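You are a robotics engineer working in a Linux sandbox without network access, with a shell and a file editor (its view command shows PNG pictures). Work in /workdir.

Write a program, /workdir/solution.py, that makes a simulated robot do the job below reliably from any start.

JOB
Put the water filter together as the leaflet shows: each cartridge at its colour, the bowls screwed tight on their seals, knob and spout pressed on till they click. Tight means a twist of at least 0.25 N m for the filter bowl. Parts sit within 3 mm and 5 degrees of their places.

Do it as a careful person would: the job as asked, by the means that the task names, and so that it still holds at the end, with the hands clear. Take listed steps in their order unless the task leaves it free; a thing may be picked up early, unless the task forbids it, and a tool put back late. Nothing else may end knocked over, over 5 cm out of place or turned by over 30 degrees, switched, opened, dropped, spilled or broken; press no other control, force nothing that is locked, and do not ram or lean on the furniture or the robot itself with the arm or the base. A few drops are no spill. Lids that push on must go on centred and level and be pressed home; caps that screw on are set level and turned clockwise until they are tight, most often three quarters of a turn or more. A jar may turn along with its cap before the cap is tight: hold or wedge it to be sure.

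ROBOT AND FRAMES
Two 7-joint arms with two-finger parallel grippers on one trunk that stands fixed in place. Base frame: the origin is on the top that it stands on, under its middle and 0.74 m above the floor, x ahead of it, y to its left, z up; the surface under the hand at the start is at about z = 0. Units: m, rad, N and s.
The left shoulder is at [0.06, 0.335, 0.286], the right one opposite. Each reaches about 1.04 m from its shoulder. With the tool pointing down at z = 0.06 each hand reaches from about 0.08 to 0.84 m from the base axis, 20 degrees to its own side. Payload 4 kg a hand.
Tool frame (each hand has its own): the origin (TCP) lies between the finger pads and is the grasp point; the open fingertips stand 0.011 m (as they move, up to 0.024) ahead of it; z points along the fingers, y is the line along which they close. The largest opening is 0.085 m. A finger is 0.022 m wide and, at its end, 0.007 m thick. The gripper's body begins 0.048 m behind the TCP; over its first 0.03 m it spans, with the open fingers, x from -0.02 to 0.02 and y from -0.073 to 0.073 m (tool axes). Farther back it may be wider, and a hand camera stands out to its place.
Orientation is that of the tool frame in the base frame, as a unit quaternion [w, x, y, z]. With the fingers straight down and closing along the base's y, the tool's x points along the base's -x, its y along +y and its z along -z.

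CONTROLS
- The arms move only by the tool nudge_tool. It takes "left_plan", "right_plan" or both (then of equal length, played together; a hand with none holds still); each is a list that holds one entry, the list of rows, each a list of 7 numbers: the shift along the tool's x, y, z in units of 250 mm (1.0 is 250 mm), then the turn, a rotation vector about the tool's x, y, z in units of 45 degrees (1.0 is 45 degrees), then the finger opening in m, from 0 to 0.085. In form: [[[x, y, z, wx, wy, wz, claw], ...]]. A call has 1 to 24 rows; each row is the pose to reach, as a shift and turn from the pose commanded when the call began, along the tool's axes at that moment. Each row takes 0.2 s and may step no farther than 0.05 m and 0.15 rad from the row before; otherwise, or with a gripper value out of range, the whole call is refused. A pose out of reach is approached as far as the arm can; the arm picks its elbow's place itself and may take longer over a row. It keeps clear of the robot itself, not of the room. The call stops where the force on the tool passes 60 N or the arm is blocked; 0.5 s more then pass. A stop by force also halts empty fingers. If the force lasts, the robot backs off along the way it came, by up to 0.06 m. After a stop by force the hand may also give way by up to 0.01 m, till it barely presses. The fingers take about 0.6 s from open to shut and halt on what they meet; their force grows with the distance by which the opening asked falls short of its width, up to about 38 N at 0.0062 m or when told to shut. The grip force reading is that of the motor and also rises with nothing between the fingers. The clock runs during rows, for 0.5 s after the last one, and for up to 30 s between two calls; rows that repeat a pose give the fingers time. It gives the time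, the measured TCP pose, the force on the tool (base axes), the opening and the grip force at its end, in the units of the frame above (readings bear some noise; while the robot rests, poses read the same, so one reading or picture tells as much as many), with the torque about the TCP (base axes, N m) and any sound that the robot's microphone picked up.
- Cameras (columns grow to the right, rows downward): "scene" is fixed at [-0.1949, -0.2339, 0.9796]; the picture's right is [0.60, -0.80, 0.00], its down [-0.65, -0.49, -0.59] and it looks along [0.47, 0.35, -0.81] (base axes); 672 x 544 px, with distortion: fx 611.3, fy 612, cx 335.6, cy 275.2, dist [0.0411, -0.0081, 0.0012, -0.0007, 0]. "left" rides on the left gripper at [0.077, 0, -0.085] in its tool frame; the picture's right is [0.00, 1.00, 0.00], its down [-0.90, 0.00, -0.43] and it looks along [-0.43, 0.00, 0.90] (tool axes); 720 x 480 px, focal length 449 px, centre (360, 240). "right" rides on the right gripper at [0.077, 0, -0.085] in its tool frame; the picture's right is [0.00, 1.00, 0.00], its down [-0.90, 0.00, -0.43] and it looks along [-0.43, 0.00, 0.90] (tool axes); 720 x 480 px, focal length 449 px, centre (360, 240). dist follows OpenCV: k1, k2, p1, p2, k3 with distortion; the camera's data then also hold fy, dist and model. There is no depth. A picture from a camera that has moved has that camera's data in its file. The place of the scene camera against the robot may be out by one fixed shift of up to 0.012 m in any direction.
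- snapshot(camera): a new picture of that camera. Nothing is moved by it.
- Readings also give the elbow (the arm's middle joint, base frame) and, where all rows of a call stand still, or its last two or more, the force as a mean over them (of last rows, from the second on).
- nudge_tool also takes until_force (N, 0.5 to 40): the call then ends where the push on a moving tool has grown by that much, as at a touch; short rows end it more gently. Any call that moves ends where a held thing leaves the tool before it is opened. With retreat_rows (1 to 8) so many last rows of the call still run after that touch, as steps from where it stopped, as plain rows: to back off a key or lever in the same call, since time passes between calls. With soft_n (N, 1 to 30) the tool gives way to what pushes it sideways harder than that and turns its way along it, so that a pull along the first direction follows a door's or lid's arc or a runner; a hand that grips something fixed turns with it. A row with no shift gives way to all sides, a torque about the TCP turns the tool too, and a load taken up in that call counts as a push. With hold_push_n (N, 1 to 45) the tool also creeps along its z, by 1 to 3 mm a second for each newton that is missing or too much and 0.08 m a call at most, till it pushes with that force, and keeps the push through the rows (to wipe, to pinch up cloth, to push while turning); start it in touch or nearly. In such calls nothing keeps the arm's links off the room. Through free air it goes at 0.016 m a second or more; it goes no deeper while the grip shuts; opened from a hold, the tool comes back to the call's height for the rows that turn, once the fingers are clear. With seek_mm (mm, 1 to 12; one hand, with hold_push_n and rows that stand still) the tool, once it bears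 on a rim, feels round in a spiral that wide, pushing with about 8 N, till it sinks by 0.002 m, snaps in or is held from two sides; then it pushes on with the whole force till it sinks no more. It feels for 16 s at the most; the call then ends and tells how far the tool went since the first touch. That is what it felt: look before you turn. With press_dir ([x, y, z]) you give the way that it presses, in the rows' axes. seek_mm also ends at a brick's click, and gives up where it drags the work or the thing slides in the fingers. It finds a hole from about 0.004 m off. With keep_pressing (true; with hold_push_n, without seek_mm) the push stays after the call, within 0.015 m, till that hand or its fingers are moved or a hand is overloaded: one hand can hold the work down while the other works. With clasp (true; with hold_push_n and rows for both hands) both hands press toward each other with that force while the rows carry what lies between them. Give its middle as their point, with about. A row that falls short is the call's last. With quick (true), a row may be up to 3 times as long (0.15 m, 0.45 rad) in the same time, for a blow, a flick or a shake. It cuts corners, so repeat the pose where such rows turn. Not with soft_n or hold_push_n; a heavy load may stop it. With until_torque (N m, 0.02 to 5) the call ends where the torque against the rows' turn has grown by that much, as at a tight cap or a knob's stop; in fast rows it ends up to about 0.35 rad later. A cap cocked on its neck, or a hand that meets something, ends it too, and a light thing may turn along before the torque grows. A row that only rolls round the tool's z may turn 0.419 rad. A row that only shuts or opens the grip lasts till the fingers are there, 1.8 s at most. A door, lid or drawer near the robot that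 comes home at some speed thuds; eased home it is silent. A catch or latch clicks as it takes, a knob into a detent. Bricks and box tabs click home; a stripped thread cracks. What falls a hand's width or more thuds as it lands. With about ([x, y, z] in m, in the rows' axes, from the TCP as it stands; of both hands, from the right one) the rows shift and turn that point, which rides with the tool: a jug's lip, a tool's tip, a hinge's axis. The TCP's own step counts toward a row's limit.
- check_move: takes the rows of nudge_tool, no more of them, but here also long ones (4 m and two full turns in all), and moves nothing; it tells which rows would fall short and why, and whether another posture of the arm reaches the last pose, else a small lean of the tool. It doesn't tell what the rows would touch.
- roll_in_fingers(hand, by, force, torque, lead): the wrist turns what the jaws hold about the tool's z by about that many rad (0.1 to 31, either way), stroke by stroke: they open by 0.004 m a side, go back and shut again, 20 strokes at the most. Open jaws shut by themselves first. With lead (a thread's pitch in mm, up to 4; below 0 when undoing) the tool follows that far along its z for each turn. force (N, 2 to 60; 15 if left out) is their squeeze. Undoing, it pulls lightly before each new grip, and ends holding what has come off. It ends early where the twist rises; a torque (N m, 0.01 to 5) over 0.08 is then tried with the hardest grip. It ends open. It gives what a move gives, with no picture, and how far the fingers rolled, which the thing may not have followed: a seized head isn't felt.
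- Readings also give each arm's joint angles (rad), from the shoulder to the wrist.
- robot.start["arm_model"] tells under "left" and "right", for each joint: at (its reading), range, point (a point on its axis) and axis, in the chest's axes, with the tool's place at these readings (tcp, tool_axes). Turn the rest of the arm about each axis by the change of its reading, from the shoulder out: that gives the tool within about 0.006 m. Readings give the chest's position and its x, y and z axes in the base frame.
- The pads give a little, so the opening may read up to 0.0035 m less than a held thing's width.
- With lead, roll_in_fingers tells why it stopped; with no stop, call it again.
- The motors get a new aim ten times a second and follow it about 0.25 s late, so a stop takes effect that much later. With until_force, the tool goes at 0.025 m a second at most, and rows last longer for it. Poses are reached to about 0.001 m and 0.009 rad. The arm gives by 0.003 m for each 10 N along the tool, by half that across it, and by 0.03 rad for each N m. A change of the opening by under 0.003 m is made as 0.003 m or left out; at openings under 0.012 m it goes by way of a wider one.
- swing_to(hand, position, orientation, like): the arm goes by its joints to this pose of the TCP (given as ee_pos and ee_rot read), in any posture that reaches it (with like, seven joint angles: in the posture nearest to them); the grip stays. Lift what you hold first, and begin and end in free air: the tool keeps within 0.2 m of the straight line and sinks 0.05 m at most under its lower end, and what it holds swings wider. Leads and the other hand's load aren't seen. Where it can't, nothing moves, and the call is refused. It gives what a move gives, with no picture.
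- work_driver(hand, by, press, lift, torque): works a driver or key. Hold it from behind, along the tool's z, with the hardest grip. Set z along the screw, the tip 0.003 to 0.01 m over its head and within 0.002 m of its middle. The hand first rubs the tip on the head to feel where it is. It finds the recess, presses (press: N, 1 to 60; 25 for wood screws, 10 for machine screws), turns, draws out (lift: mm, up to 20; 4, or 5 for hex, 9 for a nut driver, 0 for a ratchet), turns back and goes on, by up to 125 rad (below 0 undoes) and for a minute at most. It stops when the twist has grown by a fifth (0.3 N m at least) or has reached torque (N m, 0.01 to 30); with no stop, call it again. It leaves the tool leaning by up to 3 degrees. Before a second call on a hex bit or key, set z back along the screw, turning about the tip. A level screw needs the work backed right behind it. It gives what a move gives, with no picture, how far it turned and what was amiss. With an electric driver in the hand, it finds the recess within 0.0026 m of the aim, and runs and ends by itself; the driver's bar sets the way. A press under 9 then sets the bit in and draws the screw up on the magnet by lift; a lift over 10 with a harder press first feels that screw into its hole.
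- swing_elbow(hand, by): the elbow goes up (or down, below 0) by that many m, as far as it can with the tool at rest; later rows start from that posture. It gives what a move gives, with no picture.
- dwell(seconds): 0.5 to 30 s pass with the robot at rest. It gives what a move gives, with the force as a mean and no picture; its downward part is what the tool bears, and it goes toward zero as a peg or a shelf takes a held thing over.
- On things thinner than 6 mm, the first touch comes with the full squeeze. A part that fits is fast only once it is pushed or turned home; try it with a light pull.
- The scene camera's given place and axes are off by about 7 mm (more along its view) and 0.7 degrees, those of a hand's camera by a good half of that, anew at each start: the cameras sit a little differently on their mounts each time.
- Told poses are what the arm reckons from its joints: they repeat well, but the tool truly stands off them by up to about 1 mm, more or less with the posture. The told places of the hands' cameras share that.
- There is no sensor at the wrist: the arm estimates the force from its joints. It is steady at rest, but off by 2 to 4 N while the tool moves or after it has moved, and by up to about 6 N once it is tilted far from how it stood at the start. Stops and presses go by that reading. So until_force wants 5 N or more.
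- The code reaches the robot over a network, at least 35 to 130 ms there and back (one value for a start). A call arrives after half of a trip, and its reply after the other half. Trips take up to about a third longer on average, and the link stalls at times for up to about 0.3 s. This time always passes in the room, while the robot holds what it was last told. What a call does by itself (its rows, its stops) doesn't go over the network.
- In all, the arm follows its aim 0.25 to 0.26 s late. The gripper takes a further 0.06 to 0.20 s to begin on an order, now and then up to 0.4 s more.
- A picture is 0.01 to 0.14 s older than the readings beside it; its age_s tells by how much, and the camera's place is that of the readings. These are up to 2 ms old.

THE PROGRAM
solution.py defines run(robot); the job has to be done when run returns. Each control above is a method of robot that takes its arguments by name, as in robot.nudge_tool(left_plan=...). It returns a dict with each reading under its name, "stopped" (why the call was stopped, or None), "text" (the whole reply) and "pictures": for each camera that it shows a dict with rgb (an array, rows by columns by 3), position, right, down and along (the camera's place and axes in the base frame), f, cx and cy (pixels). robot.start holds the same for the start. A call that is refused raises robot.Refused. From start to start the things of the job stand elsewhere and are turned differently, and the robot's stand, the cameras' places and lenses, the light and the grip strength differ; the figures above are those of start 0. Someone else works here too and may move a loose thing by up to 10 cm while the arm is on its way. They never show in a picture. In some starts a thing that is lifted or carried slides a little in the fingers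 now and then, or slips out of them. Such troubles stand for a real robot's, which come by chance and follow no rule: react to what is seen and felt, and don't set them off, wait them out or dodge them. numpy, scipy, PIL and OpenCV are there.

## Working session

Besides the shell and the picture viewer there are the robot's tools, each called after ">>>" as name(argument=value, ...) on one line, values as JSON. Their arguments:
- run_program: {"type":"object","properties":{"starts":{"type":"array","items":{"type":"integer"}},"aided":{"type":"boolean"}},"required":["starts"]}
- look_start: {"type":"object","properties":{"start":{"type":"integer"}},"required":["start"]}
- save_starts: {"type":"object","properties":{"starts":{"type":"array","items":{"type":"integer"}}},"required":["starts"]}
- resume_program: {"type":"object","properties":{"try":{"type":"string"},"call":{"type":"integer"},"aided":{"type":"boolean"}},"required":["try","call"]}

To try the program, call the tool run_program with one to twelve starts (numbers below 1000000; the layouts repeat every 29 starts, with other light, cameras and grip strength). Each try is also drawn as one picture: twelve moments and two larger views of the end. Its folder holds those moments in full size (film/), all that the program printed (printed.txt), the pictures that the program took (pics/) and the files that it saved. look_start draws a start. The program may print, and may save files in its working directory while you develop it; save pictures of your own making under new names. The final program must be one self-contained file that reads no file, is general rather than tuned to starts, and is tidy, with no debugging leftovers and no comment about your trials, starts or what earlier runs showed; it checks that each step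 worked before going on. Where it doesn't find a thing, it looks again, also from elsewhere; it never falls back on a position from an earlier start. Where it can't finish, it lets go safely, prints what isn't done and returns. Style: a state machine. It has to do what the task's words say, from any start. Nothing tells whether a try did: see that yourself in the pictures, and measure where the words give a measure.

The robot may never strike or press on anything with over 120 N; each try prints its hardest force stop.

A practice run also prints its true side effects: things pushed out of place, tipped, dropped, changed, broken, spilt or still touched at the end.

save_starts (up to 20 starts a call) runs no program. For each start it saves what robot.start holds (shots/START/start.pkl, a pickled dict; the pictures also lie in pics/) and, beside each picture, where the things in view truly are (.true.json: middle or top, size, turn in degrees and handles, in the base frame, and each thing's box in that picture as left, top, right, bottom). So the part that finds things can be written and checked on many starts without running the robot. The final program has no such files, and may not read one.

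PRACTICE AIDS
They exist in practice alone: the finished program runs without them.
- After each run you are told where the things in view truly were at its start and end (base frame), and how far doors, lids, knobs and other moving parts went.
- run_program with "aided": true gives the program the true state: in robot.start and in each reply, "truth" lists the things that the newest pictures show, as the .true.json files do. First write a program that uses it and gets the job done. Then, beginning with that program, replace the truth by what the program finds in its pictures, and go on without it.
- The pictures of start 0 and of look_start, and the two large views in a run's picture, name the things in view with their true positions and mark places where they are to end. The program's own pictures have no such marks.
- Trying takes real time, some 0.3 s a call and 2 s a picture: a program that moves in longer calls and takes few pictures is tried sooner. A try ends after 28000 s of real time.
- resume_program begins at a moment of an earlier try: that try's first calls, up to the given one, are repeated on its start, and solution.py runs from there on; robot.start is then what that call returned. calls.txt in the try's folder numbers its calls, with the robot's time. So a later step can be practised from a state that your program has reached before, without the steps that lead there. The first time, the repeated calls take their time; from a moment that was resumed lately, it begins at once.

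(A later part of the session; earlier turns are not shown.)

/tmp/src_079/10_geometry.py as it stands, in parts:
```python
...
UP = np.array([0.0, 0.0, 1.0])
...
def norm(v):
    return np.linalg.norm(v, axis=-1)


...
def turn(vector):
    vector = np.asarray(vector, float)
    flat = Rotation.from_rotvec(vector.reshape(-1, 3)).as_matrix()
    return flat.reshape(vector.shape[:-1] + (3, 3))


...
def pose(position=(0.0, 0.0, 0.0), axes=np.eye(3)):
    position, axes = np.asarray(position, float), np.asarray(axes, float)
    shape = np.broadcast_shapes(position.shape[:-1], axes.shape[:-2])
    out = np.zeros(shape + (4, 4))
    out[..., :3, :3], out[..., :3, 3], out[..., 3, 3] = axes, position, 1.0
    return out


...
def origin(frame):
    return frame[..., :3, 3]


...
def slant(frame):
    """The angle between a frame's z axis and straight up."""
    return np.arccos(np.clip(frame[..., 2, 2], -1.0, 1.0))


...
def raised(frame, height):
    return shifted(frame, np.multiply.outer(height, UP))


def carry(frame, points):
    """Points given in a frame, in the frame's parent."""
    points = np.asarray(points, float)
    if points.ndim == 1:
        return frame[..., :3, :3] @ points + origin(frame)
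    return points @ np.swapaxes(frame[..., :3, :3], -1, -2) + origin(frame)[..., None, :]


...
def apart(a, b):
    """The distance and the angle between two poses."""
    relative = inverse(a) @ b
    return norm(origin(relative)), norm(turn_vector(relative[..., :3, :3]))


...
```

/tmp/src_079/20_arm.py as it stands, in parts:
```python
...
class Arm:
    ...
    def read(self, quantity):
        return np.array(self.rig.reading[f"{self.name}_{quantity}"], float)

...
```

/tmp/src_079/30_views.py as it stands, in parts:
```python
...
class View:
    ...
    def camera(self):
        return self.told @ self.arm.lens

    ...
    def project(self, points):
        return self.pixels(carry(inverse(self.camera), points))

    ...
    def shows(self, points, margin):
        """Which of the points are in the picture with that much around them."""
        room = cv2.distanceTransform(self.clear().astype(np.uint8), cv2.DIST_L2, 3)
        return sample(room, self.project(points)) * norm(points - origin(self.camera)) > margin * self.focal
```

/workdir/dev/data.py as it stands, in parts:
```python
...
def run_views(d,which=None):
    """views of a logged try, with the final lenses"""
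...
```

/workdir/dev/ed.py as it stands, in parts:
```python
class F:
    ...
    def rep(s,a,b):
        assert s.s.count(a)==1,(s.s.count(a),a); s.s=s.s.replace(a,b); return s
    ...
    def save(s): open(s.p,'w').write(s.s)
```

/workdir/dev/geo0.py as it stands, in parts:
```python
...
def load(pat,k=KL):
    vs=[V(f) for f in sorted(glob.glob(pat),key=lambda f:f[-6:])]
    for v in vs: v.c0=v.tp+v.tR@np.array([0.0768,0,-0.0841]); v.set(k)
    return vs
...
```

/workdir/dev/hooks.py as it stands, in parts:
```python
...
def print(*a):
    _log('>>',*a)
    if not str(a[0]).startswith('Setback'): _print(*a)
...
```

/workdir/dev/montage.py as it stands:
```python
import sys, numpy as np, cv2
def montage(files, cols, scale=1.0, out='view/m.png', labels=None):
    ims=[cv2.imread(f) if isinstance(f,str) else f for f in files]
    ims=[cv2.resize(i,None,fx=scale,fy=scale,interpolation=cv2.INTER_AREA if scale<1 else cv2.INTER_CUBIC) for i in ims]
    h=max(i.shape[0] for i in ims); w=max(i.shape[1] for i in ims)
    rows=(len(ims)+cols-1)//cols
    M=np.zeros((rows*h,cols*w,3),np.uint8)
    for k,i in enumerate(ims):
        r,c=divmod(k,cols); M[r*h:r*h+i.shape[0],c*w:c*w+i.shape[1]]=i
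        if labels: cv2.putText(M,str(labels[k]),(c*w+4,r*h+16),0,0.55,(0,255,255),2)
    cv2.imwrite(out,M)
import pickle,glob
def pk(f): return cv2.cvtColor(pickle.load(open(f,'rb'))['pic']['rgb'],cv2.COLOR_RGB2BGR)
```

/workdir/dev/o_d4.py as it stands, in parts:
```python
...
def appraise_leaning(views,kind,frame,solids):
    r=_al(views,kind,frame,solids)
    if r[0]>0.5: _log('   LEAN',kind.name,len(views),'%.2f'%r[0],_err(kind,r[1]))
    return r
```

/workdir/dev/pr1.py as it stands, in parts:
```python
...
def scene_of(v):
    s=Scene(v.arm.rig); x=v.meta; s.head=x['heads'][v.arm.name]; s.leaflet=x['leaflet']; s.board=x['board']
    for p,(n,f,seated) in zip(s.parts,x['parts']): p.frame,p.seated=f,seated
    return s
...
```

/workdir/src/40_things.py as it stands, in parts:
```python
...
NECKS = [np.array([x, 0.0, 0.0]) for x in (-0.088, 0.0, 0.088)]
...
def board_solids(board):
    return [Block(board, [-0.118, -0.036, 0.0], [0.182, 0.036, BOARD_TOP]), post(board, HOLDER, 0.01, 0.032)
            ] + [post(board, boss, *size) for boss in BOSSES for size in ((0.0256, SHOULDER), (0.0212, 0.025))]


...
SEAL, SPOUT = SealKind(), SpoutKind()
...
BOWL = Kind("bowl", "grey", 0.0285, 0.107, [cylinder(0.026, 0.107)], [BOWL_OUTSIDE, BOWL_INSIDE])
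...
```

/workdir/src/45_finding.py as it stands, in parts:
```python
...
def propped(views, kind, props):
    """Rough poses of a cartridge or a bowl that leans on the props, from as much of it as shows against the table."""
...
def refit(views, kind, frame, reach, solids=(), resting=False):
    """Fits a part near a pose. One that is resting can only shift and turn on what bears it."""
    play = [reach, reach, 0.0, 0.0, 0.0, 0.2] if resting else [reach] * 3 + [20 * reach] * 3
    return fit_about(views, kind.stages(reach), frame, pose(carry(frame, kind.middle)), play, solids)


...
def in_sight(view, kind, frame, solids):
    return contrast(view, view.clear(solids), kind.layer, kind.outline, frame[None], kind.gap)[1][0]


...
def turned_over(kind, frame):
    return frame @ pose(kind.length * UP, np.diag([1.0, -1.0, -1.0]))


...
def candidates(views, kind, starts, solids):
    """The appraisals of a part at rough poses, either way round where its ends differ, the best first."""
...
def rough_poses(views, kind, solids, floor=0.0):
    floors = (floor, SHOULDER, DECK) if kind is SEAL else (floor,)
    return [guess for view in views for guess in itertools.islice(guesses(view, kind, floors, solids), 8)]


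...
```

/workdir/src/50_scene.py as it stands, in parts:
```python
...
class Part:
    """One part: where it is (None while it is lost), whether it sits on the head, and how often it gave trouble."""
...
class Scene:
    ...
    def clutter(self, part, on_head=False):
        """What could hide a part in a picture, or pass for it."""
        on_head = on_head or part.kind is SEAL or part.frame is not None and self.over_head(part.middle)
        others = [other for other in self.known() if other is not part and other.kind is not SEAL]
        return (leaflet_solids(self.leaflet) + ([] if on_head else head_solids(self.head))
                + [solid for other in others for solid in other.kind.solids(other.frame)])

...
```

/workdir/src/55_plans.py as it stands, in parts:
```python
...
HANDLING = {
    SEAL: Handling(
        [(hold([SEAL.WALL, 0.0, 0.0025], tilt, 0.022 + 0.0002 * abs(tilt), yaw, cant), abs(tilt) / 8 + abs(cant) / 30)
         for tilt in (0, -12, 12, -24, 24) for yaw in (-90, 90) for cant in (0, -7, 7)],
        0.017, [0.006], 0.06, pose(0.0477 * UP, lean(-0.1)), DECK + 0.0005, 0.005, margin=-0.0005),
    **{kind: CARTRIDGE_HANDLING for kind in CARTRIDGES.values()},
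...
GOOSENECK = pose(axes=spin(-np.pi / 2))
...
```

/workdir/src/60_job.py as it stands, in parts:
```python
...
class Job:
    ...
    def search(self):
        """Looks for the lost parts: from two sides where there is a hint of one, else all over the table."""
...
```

>>> run_program(starts=[570,571,572,573,574,575,576,577], aided=true)

```text
start 570: the program ran to its end; ended at 470 s after 260 calls; force stops 0; side effects: none; picture: runs/087_start570/film.png
truly, at the start (base frame, m): rubber seal middle [0.181, 0.126, 0.023], turned -92.0 degrees; white cartridge middle [0.293, 0.401, 0.052], turned 110.0 degrees; rubber seal middle [0.178, 0.046, 0.023], turned -92.0 degrees; green cartridge middle [0.184, 0.424, 0.052], turned -61.0 degrees; rubber seal middle [0.175, -0.033, 0.023], turned -92.0 degrees; black cartridge middle [0.03, 0.187, 0.052], turned 142.0 degrees; filter bowl middle [0.171, -0.262, 0.028], turned -88.0 degrees; filter bowl middle [0.366, -0.266, 0.028], turned 179.0 degrees; filter bowl middle [0.244, -0.391, 0.028], turned -87.0 degrees; spout middle [0.171, -0.138, 0.086], turned -2.0 degrees; tap knob middle [0.065, -0.083, 0.013], turned 139.0 degrees; leaflet middle [0.528, 0.04, 0.133], turned -84.0 degrees
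truly, at the end (base frame, m): rubber seal middle [0.296, 0.178, 0.037], turned -138.0 degrees; white cartridge middle [0.293, 0.401, 0.052], turned 110.0 degrees; rubber seal middle [0.295, 0.09, 0.037], turned -149.0 degrees; green cartridge middle [0.184, 0.424, 0.052], turned -61.0 degrees; rubber seal middle [0.295, 0.003, 0.037], turned -133.0 degrees; black cartridge middle [0.03, 0.187, 0.052], turned 142.0 degrees; filter bowl middle [0.171, -0.262, 0.028], turned -88.0 degrees; filter bowl middle [0.366, -0.266, 0.028], turned 179.0 degrees; filter bowl middle [0.244, -0.391, 0.028], turned -87.0 degrees; spout middle [0.165, -0.137, 0.086], turned -3.0 degrees; tap knob middle [0.065, -0.083, 0.013], turned 139.0 degrees
The water filter is put together.
setbacks 3

start 571: the program ran to its end; ended at 323 s after 228 calls; force stops 0; side effects: none; picture: runs/087_start571/film.png
truly, at the start (base frame, m): rubber seal middle [0.724, 0.08, 0.023], turned -177.0 degrees; white cartridge middle [0.821, -0.006, 0.052], turned 60.0 degrees; rubber seal middle [0.645, 0.076, 0.023], turned -177.0 degrees; green cartridge middle [0.881, 0.079, 0.052], turned -16.0 degrees; rubber seal middle [0.565, 0.072, 0.023], turned -177.0 degrees; black cartridge middle [0.808, 0.104, 0.052], turned -119.0 degrees; filter bowl middle [0.214, 0.129, 0.028], turned 74.0 degrees; filter bowl middle [0.296, -0.111, 0.028], turned 14.0 degrees; filter bowl middle [0.147, -0.154, 0.028], turned 15.0 degrees; spout middle [0.46, 0.066, 0.086], turned -87.0 degrees; tap knob middle [0.476, 0.18, 0.013], turned -60.0 degrees; leaflet middle [0.484, -0.302, 0.133], turned 179.0 degrees; parts board middle [0.613, 0.074, 0.016], turned -177.0 degrees
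truly, at the end (base frame, m): rubber seal middle [0.501, -0.044, 0.037], turned 154.0 degrees; white cartridge middle [0.821, -0.006, 0.052], turned 60.0 degrees; rubber seal middle [0.679, -0.045, 0.037], turned 68.0 degrees; green cartridge middle [0.881, 0.079, 0.052], turned -16.0 degrees; rubber seal middle [0.591, -0.046, 0.037], turned 140.0 degrees; black cartridge middle [0.808, 0.104, 0.052], turned -119.0 degrees; filter bowl middle [0.214, 0.129, 0.028], turned 74.0 degrees; filter bowl middle [0.296, -0.111, 0.028], turned 14.0 degrees; filter bowl middle [0.147, -0.154, 0.028], turned 15.0 degrees; spout middle [0.46, 0.065, 0.086], turned -87.0 degrees; tap knob middle [0.476, 0.18, 0.013], turned -60.0 degrees; leaflet middle [0.484, -0.302, 0.133], turned 179.0 degrees
The water filter is put together.
setbacks 3

start 572: the program ran to its end; ended at 508 s after 304 calls; force stops 0; side effects: none; picture: runs/087_start572/film.png
truly, at the start (base frame, m): rubber seal middle [0.218, 0.276, 0.023], turned -86.0 degrees; white cartridge middle [0.484, 0.329, 0.052], turned 94.0 degrees; rubber seal middle [0.224, 0.196, 0.023], turned -86.0 degrees; green cartridge middle [0.348, 0.44, 0.052], turned 0.0 degrees; rubber seal middle [0.229, 0.116, 0.023], turned -86.0 degrees; black cartridge middle [0.223, 0.401, 0.052], turned -150.0 degrees; filter bowl middle [0.119, -0.098, 0.028], turned 147.0 degrees; filter bowl middle [0.508, -0.167, 0.028], turned 55.0 degrees; filter bowl middle [0.36, -0.239, 0.028], turned -61.0 degrees; spout middle [0.237, 0.012, 0.086], turned 4.0 degrees; tap knob middle [0.303, -0.063, 0.013], turned -167.0 degrees; leaflet middle [0.629, 0.154, 0.133], turned -93.0 degrees; parts board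 middle [0.226, 0.164, 0.016], turned -86.0 degrees
truly, at the end (base frame, m): rubber seal middle [0.395, 0.051, 0.037], turned -126.0 degrees; white cartridge middle [0.484, 0.329, 0.052], turned 94.0 degrees; rubber seal middle [0.396, 0.229, 0.037], turned -84.0 degrees; green cartridge middle [0.348, 0.44, 0.052], turned 0.0 degrees; rubber seal middle [0.395, 0.14, 0.037], turned -96.0 degrees; black cartridge middle [0.223, 0.401, 0.052], turned -150.0 degrees; filter bowl middle [0.119, -0.098, 0.028], turned 147.0 degrees; filter bowl middle [0.508, -0.167, 0.028], turned 55.0 degrees; filter bowl middle [0.36, -0.239, 0.028], turned -61.0 degrees; spout middle [0.237, 0.012, 0.086], turned 4.0 degrees; tap knob middle [0.303, -0.063, 0.013], turned -167.0 degrees
The water filter is put together.
setbacks 4

start 573: the program ran to its end; ended at 503 s after 303 calls; force stops 0; side effects: none; picture: runs/087_start573/film.png
truly, at the start (base frame, m): rubber seal middle [0.229, 0.318, 0.023], turned -80.0 degrees; white cartridge middle [0.459, 0.414, 0.052], turned -46.0 degrees; rubber seal middle [0.242, 0.239, 0.023], turned -80.0 degrees; green cartridge middle [0.259, 0.504, 0.052], turned -31.0 degrees; black cartridge middle [0.395, 0.378, 0.052], turned 117.0 degrees; filter bowl middle [0.299, -0.283, 0.028], turned -107.0 degrees; filter bowl middle [0.411, -0.147, 0.028], turned 95.0 degrees; filter bowl middle [0.439, -0.306, 0.028], turned 8.0 degrees; spout middle [0.273, 0.057, 0.086], turned 10.0 degrees; tap knob middle [0.244, -0.132, 0.013], turned -159.0 degrees; leaflet middle [0.621, 0.114, 0.133], turned -92.0 degrees; parts board middle [0.248, 0.207, 0.016], turned -80.0 degrees
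truly, at the end (base frame, m): rubber seal middle [0.395, 0.051, 0.037], turned -103.0 degrees; white cartridge middle [0.459, 0.414, 0.052], turned -46.0 degrees; rubber seal middle [0.395, 0.227, 0.037], turned -103.0 degrees; green cartridge middle [0.259, 0.504, 0.052], turned -31.0 degrees; rubber seal middle [0.395, 0.141, 0.037], turned -85.0 degrees; black cartridge middle [0.395, 0.378, 0.052], turned 117.0 degrees; filter bowl middle [0.299, -0.283, 0.028], turned -107.0 degrees; filter bowl middle [0.411, -0.147, 0.028], turned 95.0 degrees; filter bowl middle [0.439, -0.306, 0.028], turned 8.0 degrees; spout middle [0.273, 0.057, 0.086], turned 10.0 degrees; tap knob middle [0.244, -0.132, 0.013], turned -159.0 degrees
The water filter is put together.
setbacks 3

start 574: the program ran to its end; ended at 494 s after 280 calls; force stops 0; side effects: none; picture: runs/087_start574/film.png
truly, at the start (base frame, m): rubber seal middle [0.145, 0.199, 0.023], turned -74.0 degrees; white cartridge middle [0.275, 0.333, 0.052], turned -109.0 degrees; rubber seal middle [0.167, 0.123, 0.023], turned -74.0 degrees; green cartridge middle [0.206, 0.374, 0.052], turned -95.0 degrees; rubber seal middle [0.19, 0.046, 0.023], turned -74.0 degrees; black cartridge middle [0.295, 0.242, 0.052], turned -132.0 degrees; filter bowl middle [0.208, -0.308, 0.028], turned -85.0 degrees; filter bowl middle [0.515, -0.187, 0.028], turned 124.0 degrees; filter bowl middle [0.45, -0.328, 0.028], turned 161.0 degrees; spout middle [0.219, -0.054, 0.086], turned 16.0 degrees; tap knob middle [0.245, -0.158, 0.013], turned 142.0 degrees; leaflet middle [0.583, 0.112, 0.133], turned -97.0 degrees; parts board middle [0.176, 0.092, 0.016], turned -74.0 degrees
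truly, at the end (base frame, m): rubber seal middle [0.344, 0.002, 0.037], turned -95.0 degrees; white cartridge middle [0.275, 0.333, 0.052], turned -109.0 degrees; rubber seal middle [0.346, 0.178, 0.037], turned -80.0 degrees; green cartridge middle [0.206, 0.374, 0.052], turned -95.0 degrees; rubber seal middle [0.346, 0.09, 0.037], turned -64.0 degrees; black cartridge middle [0.295, 0.242, 0.052], turned -132.0 degrees; filter bowl middle [0.208, -0.308, 0.028], turned -85.0 degrees; filter bowl middle [0.515, -0.187, 0.028], turned 124.0 degrees; filter bowl middle [0.45, -0.328, 0.028], turned 161.0 degrees; spout middle [0.219, -0.054, 0.086], turned 16.0 degrees; tap knob middle [0.245, -0.158, 0.013], turned 142.0 degrees
The water filter is put together.
setbacks 4

start 575: the program ran to its end; ended at 308 s after 228 calls; force stops 0; side effects: none; picture: runs/087_start575/film.png
truly, at the start (base frame, m): rubber seal middle [0.212, 0.103, 0.023], turned -82.0 degrees; white cartridge middle [0.476, 0.131, 0.052], turned 118.0 degrees; rubber seal middle [0.224, 0.024, 0.023], turned -82.0 degrees; green cartridge middle [0.55, 0.31, 0.052], turned -130.0 degrees; rubber seal middle [0.236, -0.056, 0.023], turned -82.0 degrees; black cartridge middle [0.404, 0.174, 0.052], turned -156.0 degrees; filter bowl middle [0.226, -0.336, 0.028], turned -142.0 degrees; filter bowl middle [0.443, -0.384, 0.029], turned 94.0 degrees; filter bowl middle [0.419, -0.522, 0.028], turned 38.0 degrees; spout middle [0.251, -0.159, 0.086], turned 8.0 degrees; tap knob middle [0.333, -0.232, 0.013], turned 95.0 degrees; leaflet middle [0.623, -0.099, 0.133], turned -93.0 degrees; parts board middle [0.228, -0.008, 0.016], turned -82.0 degrees
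truly, at the end (base frame, m): rubber seal middle [0.385, 0.031, 0.047], turned -81.0 degrees; rubber seal middle [0.395, -0.059, 0.037], turned -112.0 degrees; green cartridge middle [0.55, 0.31, 0.052], turned -130.0 degrees; rubber seal middle [0.395, -0.148, 0.037], turned -100.0 degrees; black cartridge middle [0.404, 0.174, 0.052], turned -156.0 degrees; filter bowl middle [0.226, -0.336, 0.028], turned -142.0 degrees; filter bowl middle [0.443, -0.384, 0.029], turned 94.0 degrees; filter bowl middle [0.419, -0.522, 0.028], turned 38.0 degrees; spout middle [0.251, -0.158, 0.086], turned 8.0 degrees; tap knob middle [0.333, -0.232, 0.013], turned 95.0 degrees
The water filter is put together.
setbacks 3

start 576: the program ran to its end; ended at 531 s after 296 calls; force stops 0; side effects: none; picture: runs/087_start576/film.png
truly, at the start (base frame, m): rubber seal middle [0.253, 0.291, 0.023], turned -86.0 degrees; white cartridge middle [0.493, 0.416, 0.052], turned -68.0 degrees; rubber seal middle [0.259, 0.211, 0.023], turned -86.0 degrees; green cartridge middle [0.388, 0.443, 0.052], turned -75.0 degrees; rubber seal middle [0.265, 0.132, 0.023], turned -86.0 degrees; black cartridge middle [0.376, 0.353, 0.052], turned 91.0 degrees; filter bowl middle [0.269, -0.225, 0.028], turned -96.0 degrees; filter bowl middle [0.435, -0.163, 0.028], turned -103.0 degrees; filter bowl middle [0.385, -0.321, 0.028], turned -172.0 degrees; spout middle [0.272, 0.027, 0.086], turned 4.0 degrees; tap knob middle [0.319, -0.155, 0.013], turned 55.0 degrees; leaflet middle [0.639, 0.115, 0.133], turned -89.0 degrees; parts board middle [0.261, 0.179, 0.016], turned -86.0 degrees
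truly, at the end (base frame, m): rubber seal middle [0.395, 0.051, 0.037], turned -97.0 degrees; white cartridge middle [0.493, 0.416, 0.052], turned -68.0 degrees; rubber seal middle [0.395, 0.229, 0.037], turned -76.0 degrees; green cartridge middle [0.388, 0.443, 0.052], turned -75.0 degrees; rubber seal middle [0.395, 0.139, 0.037], turned -124.0 degrees; black cartridge middle [0.376, 0.353, 0.052], turned 91.0 degrees; filter bowl middle [0.269, -0.225, 0.028], turned -96.0 degrees; filter bowl middle [0.435, -0.163, 0.028], turned -103.0 degrees; filter bowl middle [0.385, -0.321, 0.028], turned -172.0 degrees; spout middle [0.272, 0.028, 0.086], turned 4.0 degrees; tap knob middle [0.319, -0.155, 0.013], turned 55.0 degrees
The water filter is put together.
setbacks 4

start 577: the program ran to its end; ended at 437 s after 246 calls; force stops 0; side effects: none; picture: runs/087_start577/film.png
truly, at the start (base frame, m): rubber seal middle [0.254, 0.218, 0.023], turned -99.0 degrees; white cartridge middle [0.354, 0.461, 0.052], turned -2.0 degrees; rubber seal middle [0.242, 0.139, 0.023], turned -99.0 degrees; green cartridge middle [0.451, 0.511, 0.052], turned 89.0 degrees; rubber seal middle [0.23, 0.059, 0.023], turned -99.0 degrees; black cartridge middle [0.375, 0.402, 0.052], turned 151.0 degrees; filter bowl middle [0.296, -0.214, 0.028], turned 24.0 degrees; filter bowl middle [0.563, -0.206, 0.028], turned 9.0 degrees; filter bowl middle [0.432, -0.233, 0.028], turned -5.0 degrees; spout middle [0.214, -0.044, 0.086], turned -9.0 degrees; tap knob middle [0.336, -0.089, 0.013], turned 140.0 degrees; leaflet middle [0.613, 0.123, 0.133], turned -99.0 degrees; parts board middle [0.237, 0.107, 0.016], turned -99.0 degrees
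truly, at the end (base frame, m): rubber seal middle [0.396, 0.228, 0.037], turned -95.0 degrees; white cartridge middle [0.354, 0.461, 0.052], turned -2.0 degrees; rubber seal middle [0.394, 0.14, 0.037], turned -90.0 degrees; green cartridge middle [0.451, 0.511, 0.052], turned 89.0 degrees; rubber seal middle [0.396, 0.052, 0.037], turned -92.0 degrees; black cartridge middle [0.375, 0.402, 0.052], turned 151.0 degrees; filter bowl middle [0.296, -0.214, 0.028], turned 24.0 degrees; filter bowl middle [0.563, -0.206, 0.028], turned 9.0 degrees; filter bowl middle [0.432, -0.233, 0.028], turned -5.0 degrees; spout middle [0.213, -0.044, 0.086], turned -8.0 degrees; tap knob middle [0.336, -0.089, 0.013], turned 140.0 degrees
The water filter is put together.
setbacks 3
```

```bash
cd /workdir; grep -v "swing\|TOUCH" runs/087_start575/log.txt | cut -c1-170 | head -130; grep -c shove runs/087_*/log.txt
```

```text
/workdir/runs/087_start575
   0.0 survey  #0
  19.9 take_stock  #3
  48.5    left head [394.9, -58.6, 0.0] -90.28 lens [3.1, -4.5, 2.9] [-6.9, -11.1, -0.1]
  48.5    right head [394.2, -59.6, 0.0] -89.8 lens [4.1, -1.7, 6.8] [-0.3, 0.7, -4.9]
  48.5    lost []
  48.5 search  #7
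  48.5    lost []
  48.5 look_closer  #7
  90.3    left head [395.0, -59.2, -0.7] -89.94 lens [1.0, -0.7, 4.9] [5.5, -5.5, -4.4]
  90.3    right head [394.2, -59.6, 0.0] -89.8 lens [4.1, -1.7, 6.8] [-0.3, 0.7, -4.9]
  90.3 look_closer  #11
 113.9    left head [395.0, -59.2, -0.7] -89.94 lens [1.0, -0.7, 4.9] [5.5, -5.5, -4.4]
 113.9    right head [394.4, -59.9, 0.1] -89.83 lens [3.2, -1.8, 6.7] [-0.4, 2.9, -3.5]
 113.9 examine [seal at the black neck] #15
 119.4    measure 2 0.97 
 119.4    err [-1.0, -0.2, -0.9] tilt 1/0
 119.4 judge_seal  #17
 119.4 loosen  #17
 122.7    offset [-0.2, 0.2, -0.0] err [-1.1, 0.0, -0.5] tilt 0/0
 127.5    feel short 0.6 z 37.4
 135.3 examine [seal at the black neck] #18
 141.9    measure 2 0.96 
 141.9    err [0.3, -0.2, 0.9] tilt 19/20
 141.9 judge_seal  #20
 141.9 plan  #20
 141.9    right hold [29.0, 0.0, 24.0] tilt 7 on head cpu 0.5
 141.9 pick  #20
 149.1    offset [-0.2, -0.4, -0.0] err [0.1, -0.6, 0.9] tilt 19/20
 154.9    feel short 0.6 z 50.7
 157.4    width 0.0072 36.6
 157.4 bring  #21
 162.6    FORCED SLIP off by 9
 162.6 >> Setback in lower: forced.
 162.6    LOSE seal err [0.1, -0.6, 0.9] tilt 19/20
 162.6 recover  #21
 165.0 check  #21
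 167.2    sits share 0.89 moved 1.1 1.0 home err [-0.3, 0.1, 0.1] tilt 0/0
 167.2    refit 1 share 0.89 moved 1.0 err [0.1, -0.1, -0.8] tilt 1/0
 167.2 examine [seal at the green neck] #22
 171.4    measure 2 0.97 
 171.4    err [-1.4, -0.7, -0.8] tilt 1/0
 171.4 judge_seal  #24
 171.4 loosen  #24
 173.9    offset [0.3, -0.5, -0.0] err [-1.0, -1.1, -0.5] tilt 0/0
 179.5    feel short 0.5 z 37.7
 185.9 examine [seal at the green neck] #25
 192.8    measure 2 0.95 
 192.8    err [-0.6, 0.2, -0.1] tilt 18/19
 192.8 judge_seal  #27
 192.8 plan  #27
 192.8    right hold [29.0, 0.0, 24.0] tilt 7 on head cpu 0.5
 192.8 pick  #27
 195.7    offset [-0.3, 0.4, -0.0] err [-0.8, 0.5, -0.1] tilt 18/19
 203.0    feel short 2.0 z 50.8
 206.3    width 0.0072 36.7
 206.3 bring  #28
 213.1    FORCED SLIP off by 14
 213.1 >> Setback in lower: forced.
 213.1    LOSE seal err [-0.8, 0.5, -0.1] tilt 18/19
 213.1 recover  #28
 215.3 search  #28
 219.4    lost []
 219.4 examine [seal at the green neck] #30
 225.3    measure 2 0.97 
 225.3    err [-0.6, -0.5, 1.1] tilt 22/22
 225.3 judge_seal  #32
 225.3 shove  #32
 234.9    feel short 0.6 z 59.6
 239.7 check  #32
 244.0    sits share 0.85 moved 2.0 0.3 home err [-0.6, -0.9, 0.1] tilt 0/0
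 244.0    refit 1 share 0.85 moved 2.0 err [0.3, 0.5, -0.9] tilt 0/0
 244.0 examine [seal at the white neck] #33
 252.2    measure 2 0.95 
 252.2    err [-0.3, -0.2, -0.5] tilt 1/0
 252.2 judge_seal  #35
 252.2 loosen  #35
 256.7    offset [0.0, -0.1, -0.0] err [-0.3, -0.3, -0.5] tilt 0/0
 262.3    feel short 0.5 z 37.6
 269.1 examine [seal at the white neck] #36
 274.0    measure 2 0.95 
 274.0    err [-1.4, 0.2, -0.1] tilt 18/19
 274.0 judge_seal  #38
 274.0 plan  #38
 274.0    right hold [29.0, 0.0, 24.0] tilt 7 on head cpu 0.5
 274.0 pick  #38
 277.9    offset [0.5, 0.5, -0.0] err [-0.9, 0.8, -0.1] tilt 18/19
 284.8    feel short 2.1 z 50.7
 287.4    width 0.0076 36.4
 287.4 bring  #39
 292.5    FORCED SLIP off by 3
 292.5 >> Setback in lower: forced.
 292.5    LOSE seal err [-0.9, 0.8, -0.1] tilt 18/19
 292.5 recover  #39
 294.8 check  #39
 296.6    sits share 0.99 moved 13.8 20.5 home err [9.2, -2.9, -9.9] tilt 0/22
 296.6    refit 1 share 0.99 moved 13.3 err [-0.5, 0.2, -0.5] tilt 20/22
 299.2    sits share 0.62 moved 4.0 2.3 home err [9.2, -2.9, -9.9] tilt 0/22
 299.2    refit 1 share 0.62 moved 4.0 err [5.4, -3.7, -11.0] tilt 2/22
 299.2 finish  #41
 307.9 >> The water filter is put together.
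runs/087_start570/log.txt:0
runs/087_start571/log.txt:1
runs/087_start572/log.txt:2
runs/087_start573/log.txt:2
runs/087_start574/log.txt:2
runs/087_start575/log.txt:1
runs/087_start576/log.txt:2
runs/087_start577/log.txt:0
```

```bash
cd /workdir; python - <<'E'
import glob,re
rows=[]
for f in sorted(glob.glob('runs/0[5-8]*/log.txt')):
    L=open(f).read().split('\n')
    for i,l in enumerate(L):
        m=re.search(r'sits share ([\d.]+) moved ([\d.]+) ([\d.]+) home err \[(.*?)\] tilt \d+/(\d+)',l)
        if m and i+1<len(L) and 'refit 1' in L[i+1]:
            e=eval(m.group(4)); rows.append((float(m.group(1)),float(m.group(2)),float(m.group(3)),abs(e[2])>3 or int(m.group(5))>4,f[5:17]))
good=[r for r in rows if not r[3]]; bad=[r for r in rows if r[3]]
print(len(good),len(bad))
print('lowest good',sorted(good)[:25])
print('largest moved',sorted(good,key=lambda r:-r[1])[:12])
print('bad',sorted(bad,key=lambda r:r[1])[:25])
E
for n in 570 571 572 573 574 576 577; do echo == $n; grep -A4 "shove\|>> Set" runs/087_start$n/log.txt | grep -v "swing\|TOUCH\|LOSE\|recover\|refit\|^--\|forced\|lost \[\]" | cut -c1-130; done
```

```text
222 10
lowest good [(0.67, 1.0, 1.2, False, '063_start476'), (0.67, 1.3, 3.0, False, '060_start452'), (0.67, 1.9, 0.6, False, '060_start448'), (0.67, 2.2, 1.0, False, '061_start460'), (0.7, 1.0, 1.4, False, '063_start483'), (0.72, 0.5, 2.5, False, '086_start568'), (0.73, 0.7, 3.5, False, '063_start478'), (0.73, 1.4, 4.0, False, '070_start526'), (0.74, 0.7, 3.1, False, '060_start454'), (0.74, 1.1, 2.1, False, '060_start454'), (0.75, 0.6, 2.5, False, '063_start481'), (0.75, 0.7, 3.0, False, '060_start450'), (0.75, 0.9, 2.3, False, '086_start561'), (0.75, 0.9, 3.6, False, '060_start456'), (0.75, 1.0, 0.9, False, '086_start559'), (0.75, 1.0, 4.7, False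, '061_start468'), (0.75, 1.4, 1.9, False, '086_start566'), (0.75, 1.5, 2.3, False, '060_start449'), (0.76, 0.4, 3.4, False, '070_start526'), (0.76, 0.8, 2.7, False, '064_start480'), (0.76, 0.9, 2.4, False, '064_start489'), (0.76, 1.1, 1.3, False, '063_start483'), (0.76, 1.2, 0.6, False, '063_start477'), (0.76, 1.4, 4.0, False, '061_start464'), (0.76, 2.0, 0.8, False, '064_start475')]
largest moved [(0.82, 3.4, 2.7, False, '061_start459'), (0.82, 2.8, 1.5, False, '064_start488'), (0.85, 2.8, 3.0, False, '087_start570'), (0.78, 2.7, 2.4, False, '061_start459'), (0.82, 2.6, 0.1, False, '060_start448'), (0.8, 2.6, 0.9, False, '060_start448'), (0.77, 2.6, 0.6, False, '086_start569'), (0.8, 2.5, 0.3, False, '070_start526'), (0.79, 2.5, 2.4, False, '086_start561'), (0.88, 2.4, 1.9, False, '060_start450'), (0.79, 2.4, 0.2, False, '061_start460'), (0.86, 2.4, 0.7, False, '061_start461')]
bad [(0.0, 0.0, 0.0, True, '087_start572'), (0.0, 0.0, 0.0, True, '087_start574'), (0.0, 0.0, 0.0, True, '087_start576'), (0.62, 4.0, 2.3, True, '087_start575'), (0.51, 9.6, 3.6, True, '087_start574'), (0.72, 12.0, 19.6, True, '086_start567'), (0.85, 12.3, 19.8, True, '087_start576'), (0.99, 13.8, 20.5, True, '087_start575'), (0.78, 14.3, 11.8, True, '087_start572'), (0.68, 14.6, 13.6, True, '086_start567')]
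== 570
 255.0 check  #23
 374.3 check  #31
 458.0 check  #38
 459.7    sits share 0.84 moved 0.6 5.6 home err [-0.4, 0.2, -0.1] tilt 0/0
== 571
 189.1 check  #21
 191.0    sits share 0.77 moved 1.4 2.4 home err [-2.1, 0.7, -0.7] tilt 0/0
 237.8 search  #28
 247.8 shove  #32
 255.7    feel short 1.0 z 59.3
 260.1 check  #32
 264.4    sits share 0.85 moved 1.7 0.6 home err [-2.1, 1.3, -0.7] tilt 0/0
 311.9 check  #39
 313.8    sits share 0.77 moved 1.5 2.3 home err [-0.1, -1.0, -0.7] tilt 0/0
== 572
 218.7 check  #20
 232.8    sits share 0.00 moved 0.0 0.0 home err [6.8, 10.3, -11.5] tilt 0/22
 240.6 >> Setback in check: the seal at the white neck does not sit right.
 242.7 examine [seal at the white neck] #22
 246.9    measure 2 0.99 
 246.9 shove  #24
 254.3    feel short 0.9 z 58.3
 258.9 check  #24
 260.4    sits share 0.82 moved 1.5 1.0 home err [-1.2, -0.7, -0.5] tilt 0/0
 339.1 search  #31
 457.8 search  #42
 483.0 shove  #46
 491.6    feel short 0.8 z 59.3
 495.8 check  #46
 498.1    sits share 0.80 moved 1.4 0.9 home err [-0.2, 1.3, -0.5] tilt 0/0
== 573
 232.1 search  #23
 257.3 shove  #27
 265.7    feel short 1.1 z 59.0
 269.8 check  #27
 272.3    sits share 0.88 moved 0.9 1.3 home err [0.1, -0.0, -0.1] tilt 0/0
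 353.2 check  #34
 459.5 search  #41
 482.8 shove  #45
 490.3    feel short 0.4 z 59.4
 494.7 check  #45
 496.9    sits share 0.88 moved 1.2 0.7 home err [-0.2, -0.0, -0.1] tilt 0/0
== 574
 227.2 search  #21
 252.6 shove  #25
 265.3    feel short 0.4 z 59.5
 270.7 check  #25
 279.6    sits share 0.79 moved 1.9 0.6 home err [-1.3, 0.7, -0.3] tilt 0/0
 367.0 check  #32
 386.8 >> Setback in check: the seal at the green neck does not sit right.
 389.2 examine [seal at the green neck] #34
 398.0    measure 2 0.97 
 398.0    err [-0.2, 0.4, 1.3] tilt 22/22
 398.0 shove  #36
 405.9    feel short 0.2 z 59.1
 410.7 check  #36
 412.2    sits share 0.81 moved 2.4 0.9 home err [-1.2, 0.7, -0.3] tilt 0/0
 481.7 check  #43
 483.4    sits share 0.84 moved 0.8 4.1 home err [2.2, -0.1, -0.0] tilt 0/0
== 576
 234.7 search  #21
 257.6 shove  #25
 266.7    feel short 0.5 z 59.3
 271.0 check  #25
 274.6    sits share 0.79 moved 1.9 1.0 home err [0.1, -0.8, -0.6] tilt 0/0
 374.2 check  #32
 480.6 check  #39
 496.5 >> Setback in check: the seal at the black neck does not sit right.
 498.8 examine [seal at the black neck] #41
 504.6    measure 2 0.96 
 504.6    err [0.2, 0.2, -0.9] tilt 22/22
 504.6 shove  #43
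 512.5    feel short 0.8 z 59.5
 516.8 check  #43
 519.4    sits share 0.80 moved 1.7 0.6 home err [-0.1, 1.2, -0.6] tilt 0/0
== 577
 253.2 check  #23
 359.2 check  #30
 423.6 check  #37
 425.9    sits share 0.90 moved 0.9 6.6 home err [-0.9, 0.6, -0.1] tilt 0/0
```

```bash
cd /workdir/dev; cat data.py | head -70; cat pr2.py; echo ----; cat pr3.py; cat ed.py
```

```text
import sys,glob,pickle,os,time; sys.path.insert(0,'/workdir/dev')
from fake import lib,Fake
from montage import montage
m=lib(); globals().update({k:v for k,v in m.__dict__.items() if not k.startswith('__')})
def rig_of(start):
    class R: 
        class Refused(Exception): pass
    r=R(); r.start=start; return Rig(r)
def rig_for(d):
    n=int(d.rstrip('/').split('start')[-1]); f=d+'/start.pkl'
    return rig_of(pickle.load(open(f if os.path.exists(f) else '/workdir/shots/%d/start.pkl'%(n%29),'rb')))
def load(rig,f):
    D=pickle.load(open(f,'rb')); hand='left' if f[-7]=='l' else 'right'
    rig.reading={**rig.reading,**D['last']}
    v=View(D['pic'],rig.arms[hand]); v.truth=D.get('truth') or []; v.raw=D['pic']['rgb']; v.name=f.split('/')[-1][:-4]
    return v
def bgr(v): return cv2.cvtColor(v.raw,cv2.COLOR_RGB2BGR)
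def layers(v,solids=()):
    L=v.layers; im=np.zeros(v.raw.shape,np.float32)
    for k,c in (('red',(0,0,255)),('green',(0,255,0)),('blue',(255,0,0)),('grey',(130,130,130))): im+=L[k][...,None]*np.array(c,np.float32)
    c=v.clear(solids); im[c==0]=im[c==0]*.5+np.array([70,0,70]); return np.clip(im,0,255).astype(np.uint8)
def dots(im,uv,col=(255,0,255),sc=1):
    for u in np.reshape(uv,(-1,2)):
        if np.all(np.abs(u)<5000): cv2.circle(im,(int(round((u[0]+.5)*sc-.5)),int(round((u[1]+.5)*sc-.5))),0 if sc==1 else 1,col,-1)
    return im
def run_views(d,which=None):
    """views of a logged try, with the final lenses"""
    d=glob.glob('/workdir/runs/'+d+'*')[0]; r=rig_for(d); M=pickle.load(open(d+'/meta.pkl','rb'))
    files=sorted([f for f in glob.glob(d+'/pics/*.png') if not os.path.basename(f).startswith('000_')],key=lambda f:int(os.path.basename(f).split('_')[0]))
    assert len(files)>=len(M),(len(files),len(M))
    for x in M: r.arms[x['hand']].lens=x['lens']
    for i,(x,f) in enumerate(zip(M,files)):
        if which is None or (which(x) if callable(which) else i in which):
            r.reading={**r.reading,**x['last']}; rgb=cv2.cvtColor(cv2.imread(f),cv2.COLOR_BGR2RGB)
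            v=View({**x['pic'],'rgb':rgb},r.arms[x['hand']]); v.raw=rgb; v.truth=x['truth']; v.meta=x; v.name='%s#%d'%(d.split('/')[-1],i); v.index=i
            yield v
from pr1 import *
from multiprocessing import Pool
def job(a):
    d,ki,pr,c=a; kind=CYLINDERS[ki]
    V=list(run_views(d,pr)); s=scene_of(V[0])
    if c is None:
        tt=[t for v in V for t in v.truth if 'bowl' in t['name'] and 12<t['tilt']<168 and abs(t['tilt']-90)>6]
        if not tt: return None
        t=tt[0]; cc=t['centre']
    else: cc=c; t={'tilt':None}
    for p in s.parts:
        if p.frame is not None and norm(p.middle-cc)<0.04 and p.kind is kind: p.frame=None
    cl=s.clutter(Part(kind)); t0=time.time(); fr=propped(V,kind,cl+board_solids(s.board)); F=candidates(V,kind,fr,cl); t0=time.time()-t0
    return ' '.join(map(str,(d,pr,'tilt',t['tilt'],'%.1fs'%t0,[(round(m,2),((carry(f,kind.middle)-cc)*1000).round().astype(int).tolist(),round(np.degrees(slant(f)))) for m,f in [(float(m),f) for m,f in F[:4]]])))
if __name__=='__main__':
    J=[(d,CYLINDERS.index(kind),pr,c) for d,kind,pairs,c in CASES for pr in pairs]
    with Pool(4) as P:
        for r in P.imap(job,J): print(r)
----
# false finds: all known parts masked (A), or the examined part lost and looked for (B)
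from pr1 import *
from multiprocessing import Pool
import random
def job(a):
    d,pr=a; V=list(run_views(d,pr)); s=scene_of(V[0]); out=[]
    if s.board is None or s.lost(): return ''
    props=s.clutter(Part(BOWL))+board_solids(s.board)
    for kind in (CARTRIDGES['white'],CARTRIDGES['black'],BOWL):
        F=candidates(V,kind,propped(V,kind,props),s.clutter(Part(kind)))
        if F and F[0][0]>0.35: out.append('%s %.2f at %s tilt %.0f'%(kind.name,F[0][0],(carry(F[0][1],kind.middle)*1000).round(),np.degrees(slant(F[0][1]))))
    return '%s %s %s'%(d,pr,out)
if __name__=='__main__':
    J=[]
    for f in sorted(glob.glob('/workdir/runs/07[9]*/meta.pkl')+glob.glob('/workdir/runs/06[45]*/meta.pkl')):
        M=pickle.load(open(f,'rb'))
        J+=[(f.split('/')[-2],(i,i+1)) for i in range(len(M)-1) if M[i]['state']==M[i+1]['state']=='examine' and M[i]['step']==M[i+1]['step'] and all(p[1] is not None for p in M[i]['parts'])]
    random.Random(1).shuffle(J); print(len(J))
    with Pool(2) as P:
        for r in P.imap(job,J[:110]): print(r,flush=True)
class F:
    def __init__(s,n): import glob; s.p=glob.glob('/workdir/src/%s*'%n)[0]; s.s=open(s.p).read()
    def rep(s,a,b):
        assert s.s.count(a)==1,(s.s.count(a),a); s.s=s.s.replace(a,b); return s
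    def cut(s,a,b,new):
        assert s.s.count(a)==1,(s.s.count(a),a); i=s.s.index(a); j=s.s.index(b,i) if b else len(s.s); s.s=s.s[:i]+new+s.s[j:]; return s
    def save(s): open(s.p,'w').write(s.s)
```

```bash
cd /workdir/dev; cat pr1.py; cat > sl1.py <<'E'
from pr1 import *
from multiprocessing import Pool
def job(d):
    out=[]
    for v in run_views(d,lambda x:x['state']=='check' and 'seal' in x['step']):
        s=scene_of(v); head=v.meta['heads'][v.meta['hand']]
        tt=[t for t in v.truth if 'seal' in t['name']]
        homes=[head@pose(n+HANDLING[SEAL].home*UP)@GOOSENECK for n in NECKS]
        home=min(homes,key=lambda h:norm(v.project(origin(h))-v.project(origin(v.camera)+0.2*(v.camera[:3,:3]@turn([0.15,0,0]))[:,2])))
        if not tt: continue
        t=min(tt,key=lambda t:norm(origin(home)-t['centre']))
        cl=s.clutter(Part(SEAL),on_head=True)
        a=refit([v],SEAL,home,0.003,cl); b=refit([v],SEAL,raised(home,0.01),0.007,cl)
        ok=lambda r:r[1]>0.5 and apart(r[0],home)[0]<0.0045 and slant(r[0])<0.1
        out.append((v.name,t['tilt']<5 and norm(origin(home)[:2]-t['centre'][:2])<0.005,round(a[1],2),ok(a),round(b[1],2),ok(b),round(1000*apart(b[0],home)[0],1),round(np.degrees(slant(b[0])))))
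    return out
if __name__=='__main__':
    D=[f.split('/')[-2] for p in ('087','086','064','063') for f in sorted(glob.glob('/workdir/runs/%s*/meta.pkl'%p))]
    with Pool(4) as P: R=sum(P.map(job,D),[])
    print(len(R)); print('good, rival better and not ok'); [print(r) for r in R if r[1] and r[4]>r[2] and not r[5]]
    print('good, first not ok'); [print(r) for r in R if r[1] and not r[3]]
    print('bad'); [print(r) for r in R if not r[1]]
E
time python sl1.py
```

```text
from data import *
def scene_of(v):
    s=Scene(v.arm.rig); x=v.meta; s.head=x['heads'][v.arm.name]; s.leaflet=x['leaflet']; s.board=x['board']
    for p,(n,f,seated) in zip(s.parts,x['parts']): p.frame,p.seated=f,seated
    return s
CASES=[('079_start556',CARTRIDGES['white'],[(42,43),(43,44),(42,44)],[0.557,0.272,0.05]),('064_start475',BOWL,[(87,88),(88,89),(89,90)],None),('064_start486',BOWL,[(67,68),(68,69),(69,70)],None),('061_start463',BOWL,[(67,68),(68,69),(69,70)],None)]
if __name__=='__main__':
  ims=[]
  for d,kind,pairs,c in CASES:
    for pr in pairs:
        V=list(run_views(d,pr)); s=scene_of(V[0])
        if c is None:
            t=[t for v in V for t in v.truth if 'bowl' in t['name'] and 12<t['tilt']<168 and abs(t['tilt']-90)>6][0]; cc=t['centre']
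        else: cc=c; t={'tilt':None}
        for p in s.parts:
            if p.frame is not None and norm(p.middle-cc)<0.04 and p.kind is kind: p.frame=None
        cl=s.clutter(Part(kind))+board_solids(s.board); t0=time.time(); fr=propped(V,kind,cl); t0=time.time()-t0
        print(d,pr,'tilt',t['tilt'],'%.1fs'%t0,[(((carry(f,kind.middle)-cc)*1000).round().tolist(),round(np.degrees(slant(f)))) for f in fr])
        if pr==pairs[0]:
            for v in V:
                im=bgr(v)
                for f in fr[:1]: _,px,_,l=trace(v,kind.outline,f[None]); dots(im,px[0][l[0]>0],(0,0,255),1); [cv2.circle(im,tuple(int(a) for a in q),2,(0,0,255),-1) for q in px[0][l[0]>0]]
                im[v.clear(cl)==0]//=2; ims.append(im)
  m=np.vstack([np.hstack(ims[i:i+4]) for i in (0,4)]); cv2.imwrite('../view/m.png',cv2.resize(m,None,fx=.55,fy=.55,interpolation=cv2.INTER_AREA))
142
good, rival better and not ok
('086_start563#30', np.True_, np.float64(0.8), np.True_, np.float64(0.84), np.False_, np.float64(1.5), 15)
('063_start476#38', np.True_, np.float64(0.67), np.True_, np.float64(0.73), np.False_, np.float64(1.0), 7)
('063_start478#39', np.True_, np.float64(0.73), np.True_, np.float64(0.82), np.False_, np.float64(1.2), 9)
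('063_start480#39', np.True_, np.float64(0.77), np.True_, np.float64(0.79), np.False_, np.float64(2.8), 6)
('063_start483#22', np.True_, np.float64(0.86), np.False_, np.float64(0.88), np.False_, np.float64(2.0), 6)
good, first not ok
('087_start570#23', np.True_, np.float64(0.89), np.False_, np.float64(0.89), np.False_, np.float64(4.4), 6)
('087_start577#37', np.True_, np.float64(0.9), np.False_, np.float64(0.77), np.False_, np.float64(1.0), 13)
('086_start564#54', np.True_, np.float64(0.88), np.False_, np.float64(0.77), np.True_, np.float64(1.4), 0)
('086_start566#35', np.True_, np.float64(0.85), np.False_, np.float64(0.77), np.True_, np.float64(1.0), 4)
('086_start566#44', np.True_, np.float64(0.91), np.False_, np.float64(0.88), np.True_, np.float64(0.9), 4)
('086_start568#32', np.True_, np.float64(0.86), np.False_, np.float64(0.85), np.False_, np.float64(0.5), 7)
('086_start568#41', np.True_, np.float64(0.8), np.False_, np.float64(0.78), np.True_, np.float64(1.5), 3)
('064_start487#30', np.True_, np.float64(0.89), np.False_, np.float64(0.78), np.True_, np.float64(2.0), 2)
('064_start488#22', np.True_, np.float64(0.85), np.False_, np.float64(0.8), np.True_, np.float64(1.7), 4)
('064_start489#33', np.True_, np.float64(0.84), np.False_, np.float64(0.75), np.False_, np.float64(1.3), 8)
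('063_start478#22', np.True_, np.float64(0.88), np.False_, np.float64(0.85), np.False_, np.float64(5.2), 3)
('063_start481#22', np.True_, np.float64(0.84), np.False_, np.float64(0.75), np.True_, np.float64(1.1), 2)
('063_start483#22', np.True_, np.float64(0.86), np.False_, np.float64(0.88), np.False_, np.float64(2.0), 6)
('063_start483#31', np.True_, np.float64(0.88), np.False_, np.float64(0.85), np.False_, np.float64(0.7), 6)
bad
('087_start572#20', False, 0.0, False, np.float64(0.73), np.False_, np.float64(14.8), 23)
('087_start572#21', False, np.float64(0.78), np.False_, np.float64(0.97), np.False_, np.float64(15.3), 20)
('087_start574#32', False, 0.0, False, np.float64(0.58), np.False_, np.float64(14.1), 23)
('087_start574#33', False, np.float64(0.51), np.False_, np.float64(0.62), np.False_, np.float64(12.7), 22)
('087_start575#39', False, np.float64(0.99), np.False_, np.float64(0.99), np.False_, np.float64(13.5), 21)
('087_start575#40', False, np.float64(0.62), np.True_, np.float64(0.75), np.False_, np.float64(13.0), 23)
('087_start576#39', False, np.float64(0.85), np.False_, np.float64(0.84), np.False_, np.float64(12.0), 20)
('087_start576#40', False, 0.0, False, np.float64(0.54), np.False_, np.float64(11.6), 22)
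('086_start567#47', False, np.float64(0.68), np.False_, np.float64(0.96), np.False_, np.float64(13.7), 21)
('086_start567#48', False, np.float64(0.72), np.False_, np.float64(0.66), np.False_, np.float64(12.0), 23)
real	0m6.727s
user	0m11.239s
sys	0m0.846s
```

```bash
cd /workdir/dev; python - <<'E'
from ed import F
F('45').rep('''    if kind is SEAL:
        frame, share = refit([view], kind, home, 0.003, solids)
''','''    if kind is SEAL:
        askew, share = refit([view], kind, raised(home, 0.01), 0.007, solids)
        if share > 0.5 and apart(askew, home)[0] > 0.008:
            return False
        frame, share = refit([view], kind, home, 0.003, solids)
''').save()
E
cat fake.py | head -20; cat > pr4.py <<'E'
from pr1 import *
from multiprocessing import Pool
def job(pr):
    d='086_start568'; V=list(run_views(d,pr)); s=scene_of(V[0]); kind=BOWL; cc=np.array([0.434,0.02,0.029])
    if not all(v.shows(cc[None],0.03)[0] for v in V): return None
    cl=s.clutter(Part(kind)); out=[]
    st=rough_poses(V,kind,cl); A=candidates(V,kind,st,cl)
    fr=propped(V,kind,cl+board_solids(s.board)); B=candidates(V,kind,fr,cl)
    C=sorted([appraise_leaning(V,kind,e,cl) for f in fr for e in (f,turned_over(kind,f))],key=lambda i:-i[0])
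    sh=lambda F:[(round(float(m),2),((carry(f,kind.middle)-cc)*1000).round().astype(int).tolist(),round(np.degrees(slant(f))),[round(float(in_sight(v,kind,f,cl)),2) for v in V]) for m,f in F[:2]]
    return '%s\n  flat %s\n  prop %s\n  lean %s'%(pr,sh(A),sh(B),sh(C))
if __name__=='__main__':
    M=pickle.load(open(glob.glob('/workdir/runs/086_start568*')[0]+'/meta.pkl','rb')); print(len(M),[i for i,x in enumerate(M) if x['state']=='search'][-40:])
    with Pool(4) as P:
        for r in P.imap(job,[(i,i+1) for i in range(len(M)-34,len(M)-1)]):
            if r: print(r)
E
time python pr4.py
```

```text
import pickle,sys,glob,time
def lib(parts=None):
    ns={'__name__':'lib'}
    import types
    m=types.ModuleType('lib'); sys.modules['lib']=m
    for f in sorted(glob.glob('/workdir/src/[0-9]*.py')):
        exec(compile(open(f).read(),f,'exec'),m.__dict__)
    return m
class Fake:
    class Refused(Exception): pass
    def __init__(s,i): s.start=pickle.load(open(f'/workdir/shots/{i}/start.pkl','rb'))
171 [115, 116, 117, 118, 119, 120, 121, 122, 123, 124, 125, 135, 136, 137, 138, 146, 147, 148, 149, 150, 151, 152, 153, 154, 155, 156, 157, 158, 159, 160, 161, 162, 163, 164, 165, 166, 167, 168, 169, 170]
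(137, 138)
  flat [(0.54, [-29, -174, -1], 90, [0.52, 0.51]), (0.47, [-29, -174, 0], 90, [0.52, 0.51])]
  prop [(0.76, [-27, -174, 13], 110, [0.51, 0.46]), (0.69, [-30, -181, 26], 141, [0.52, 0.43])]
  lean [(0.76, [-27, -174, 13], 110, [0.51, 0.46]), (0.69, [-30, -181, 26], 141, [0.52, 0.43])]
(146, 147)
  flat [(0.0, [-3, 1, -1], 90, [0.28, 0.0]), (0.0, [-3, 1, 0], 90, [0.28, 0.0])]
  prop [(0.45, [198, -100, 2], 82, [0.0, 0.39]), (0.39, [198, -104, 2], 98, [0.0, 0.37])]
  lean [(0.29, [183, -114, 51], 114, [0.0, 0.51]), (0.27, [201, -91, -4], 79, [0.0, 0.4])]
(149, 150)
  flat [(0.55, [1, 2, 0], 90, [0.3, 0.32]), (0.53, [-2, -3, -1], 90, [0.28, 0.28])]
  prop [(0.55, [88, -185, -1], 90, [0.87, 0.51]), (0.51, [87, -185, -1], 90, [0.87, 0.53])]
  lean [(0.5, [86, -183, -3], 94, [0.9, 0.51]), (0.5, [86, -183, -3], 94, [0.9, 0.51])]
real	0m20.028s
user	0m37.850s
sys	0m1.082s
```

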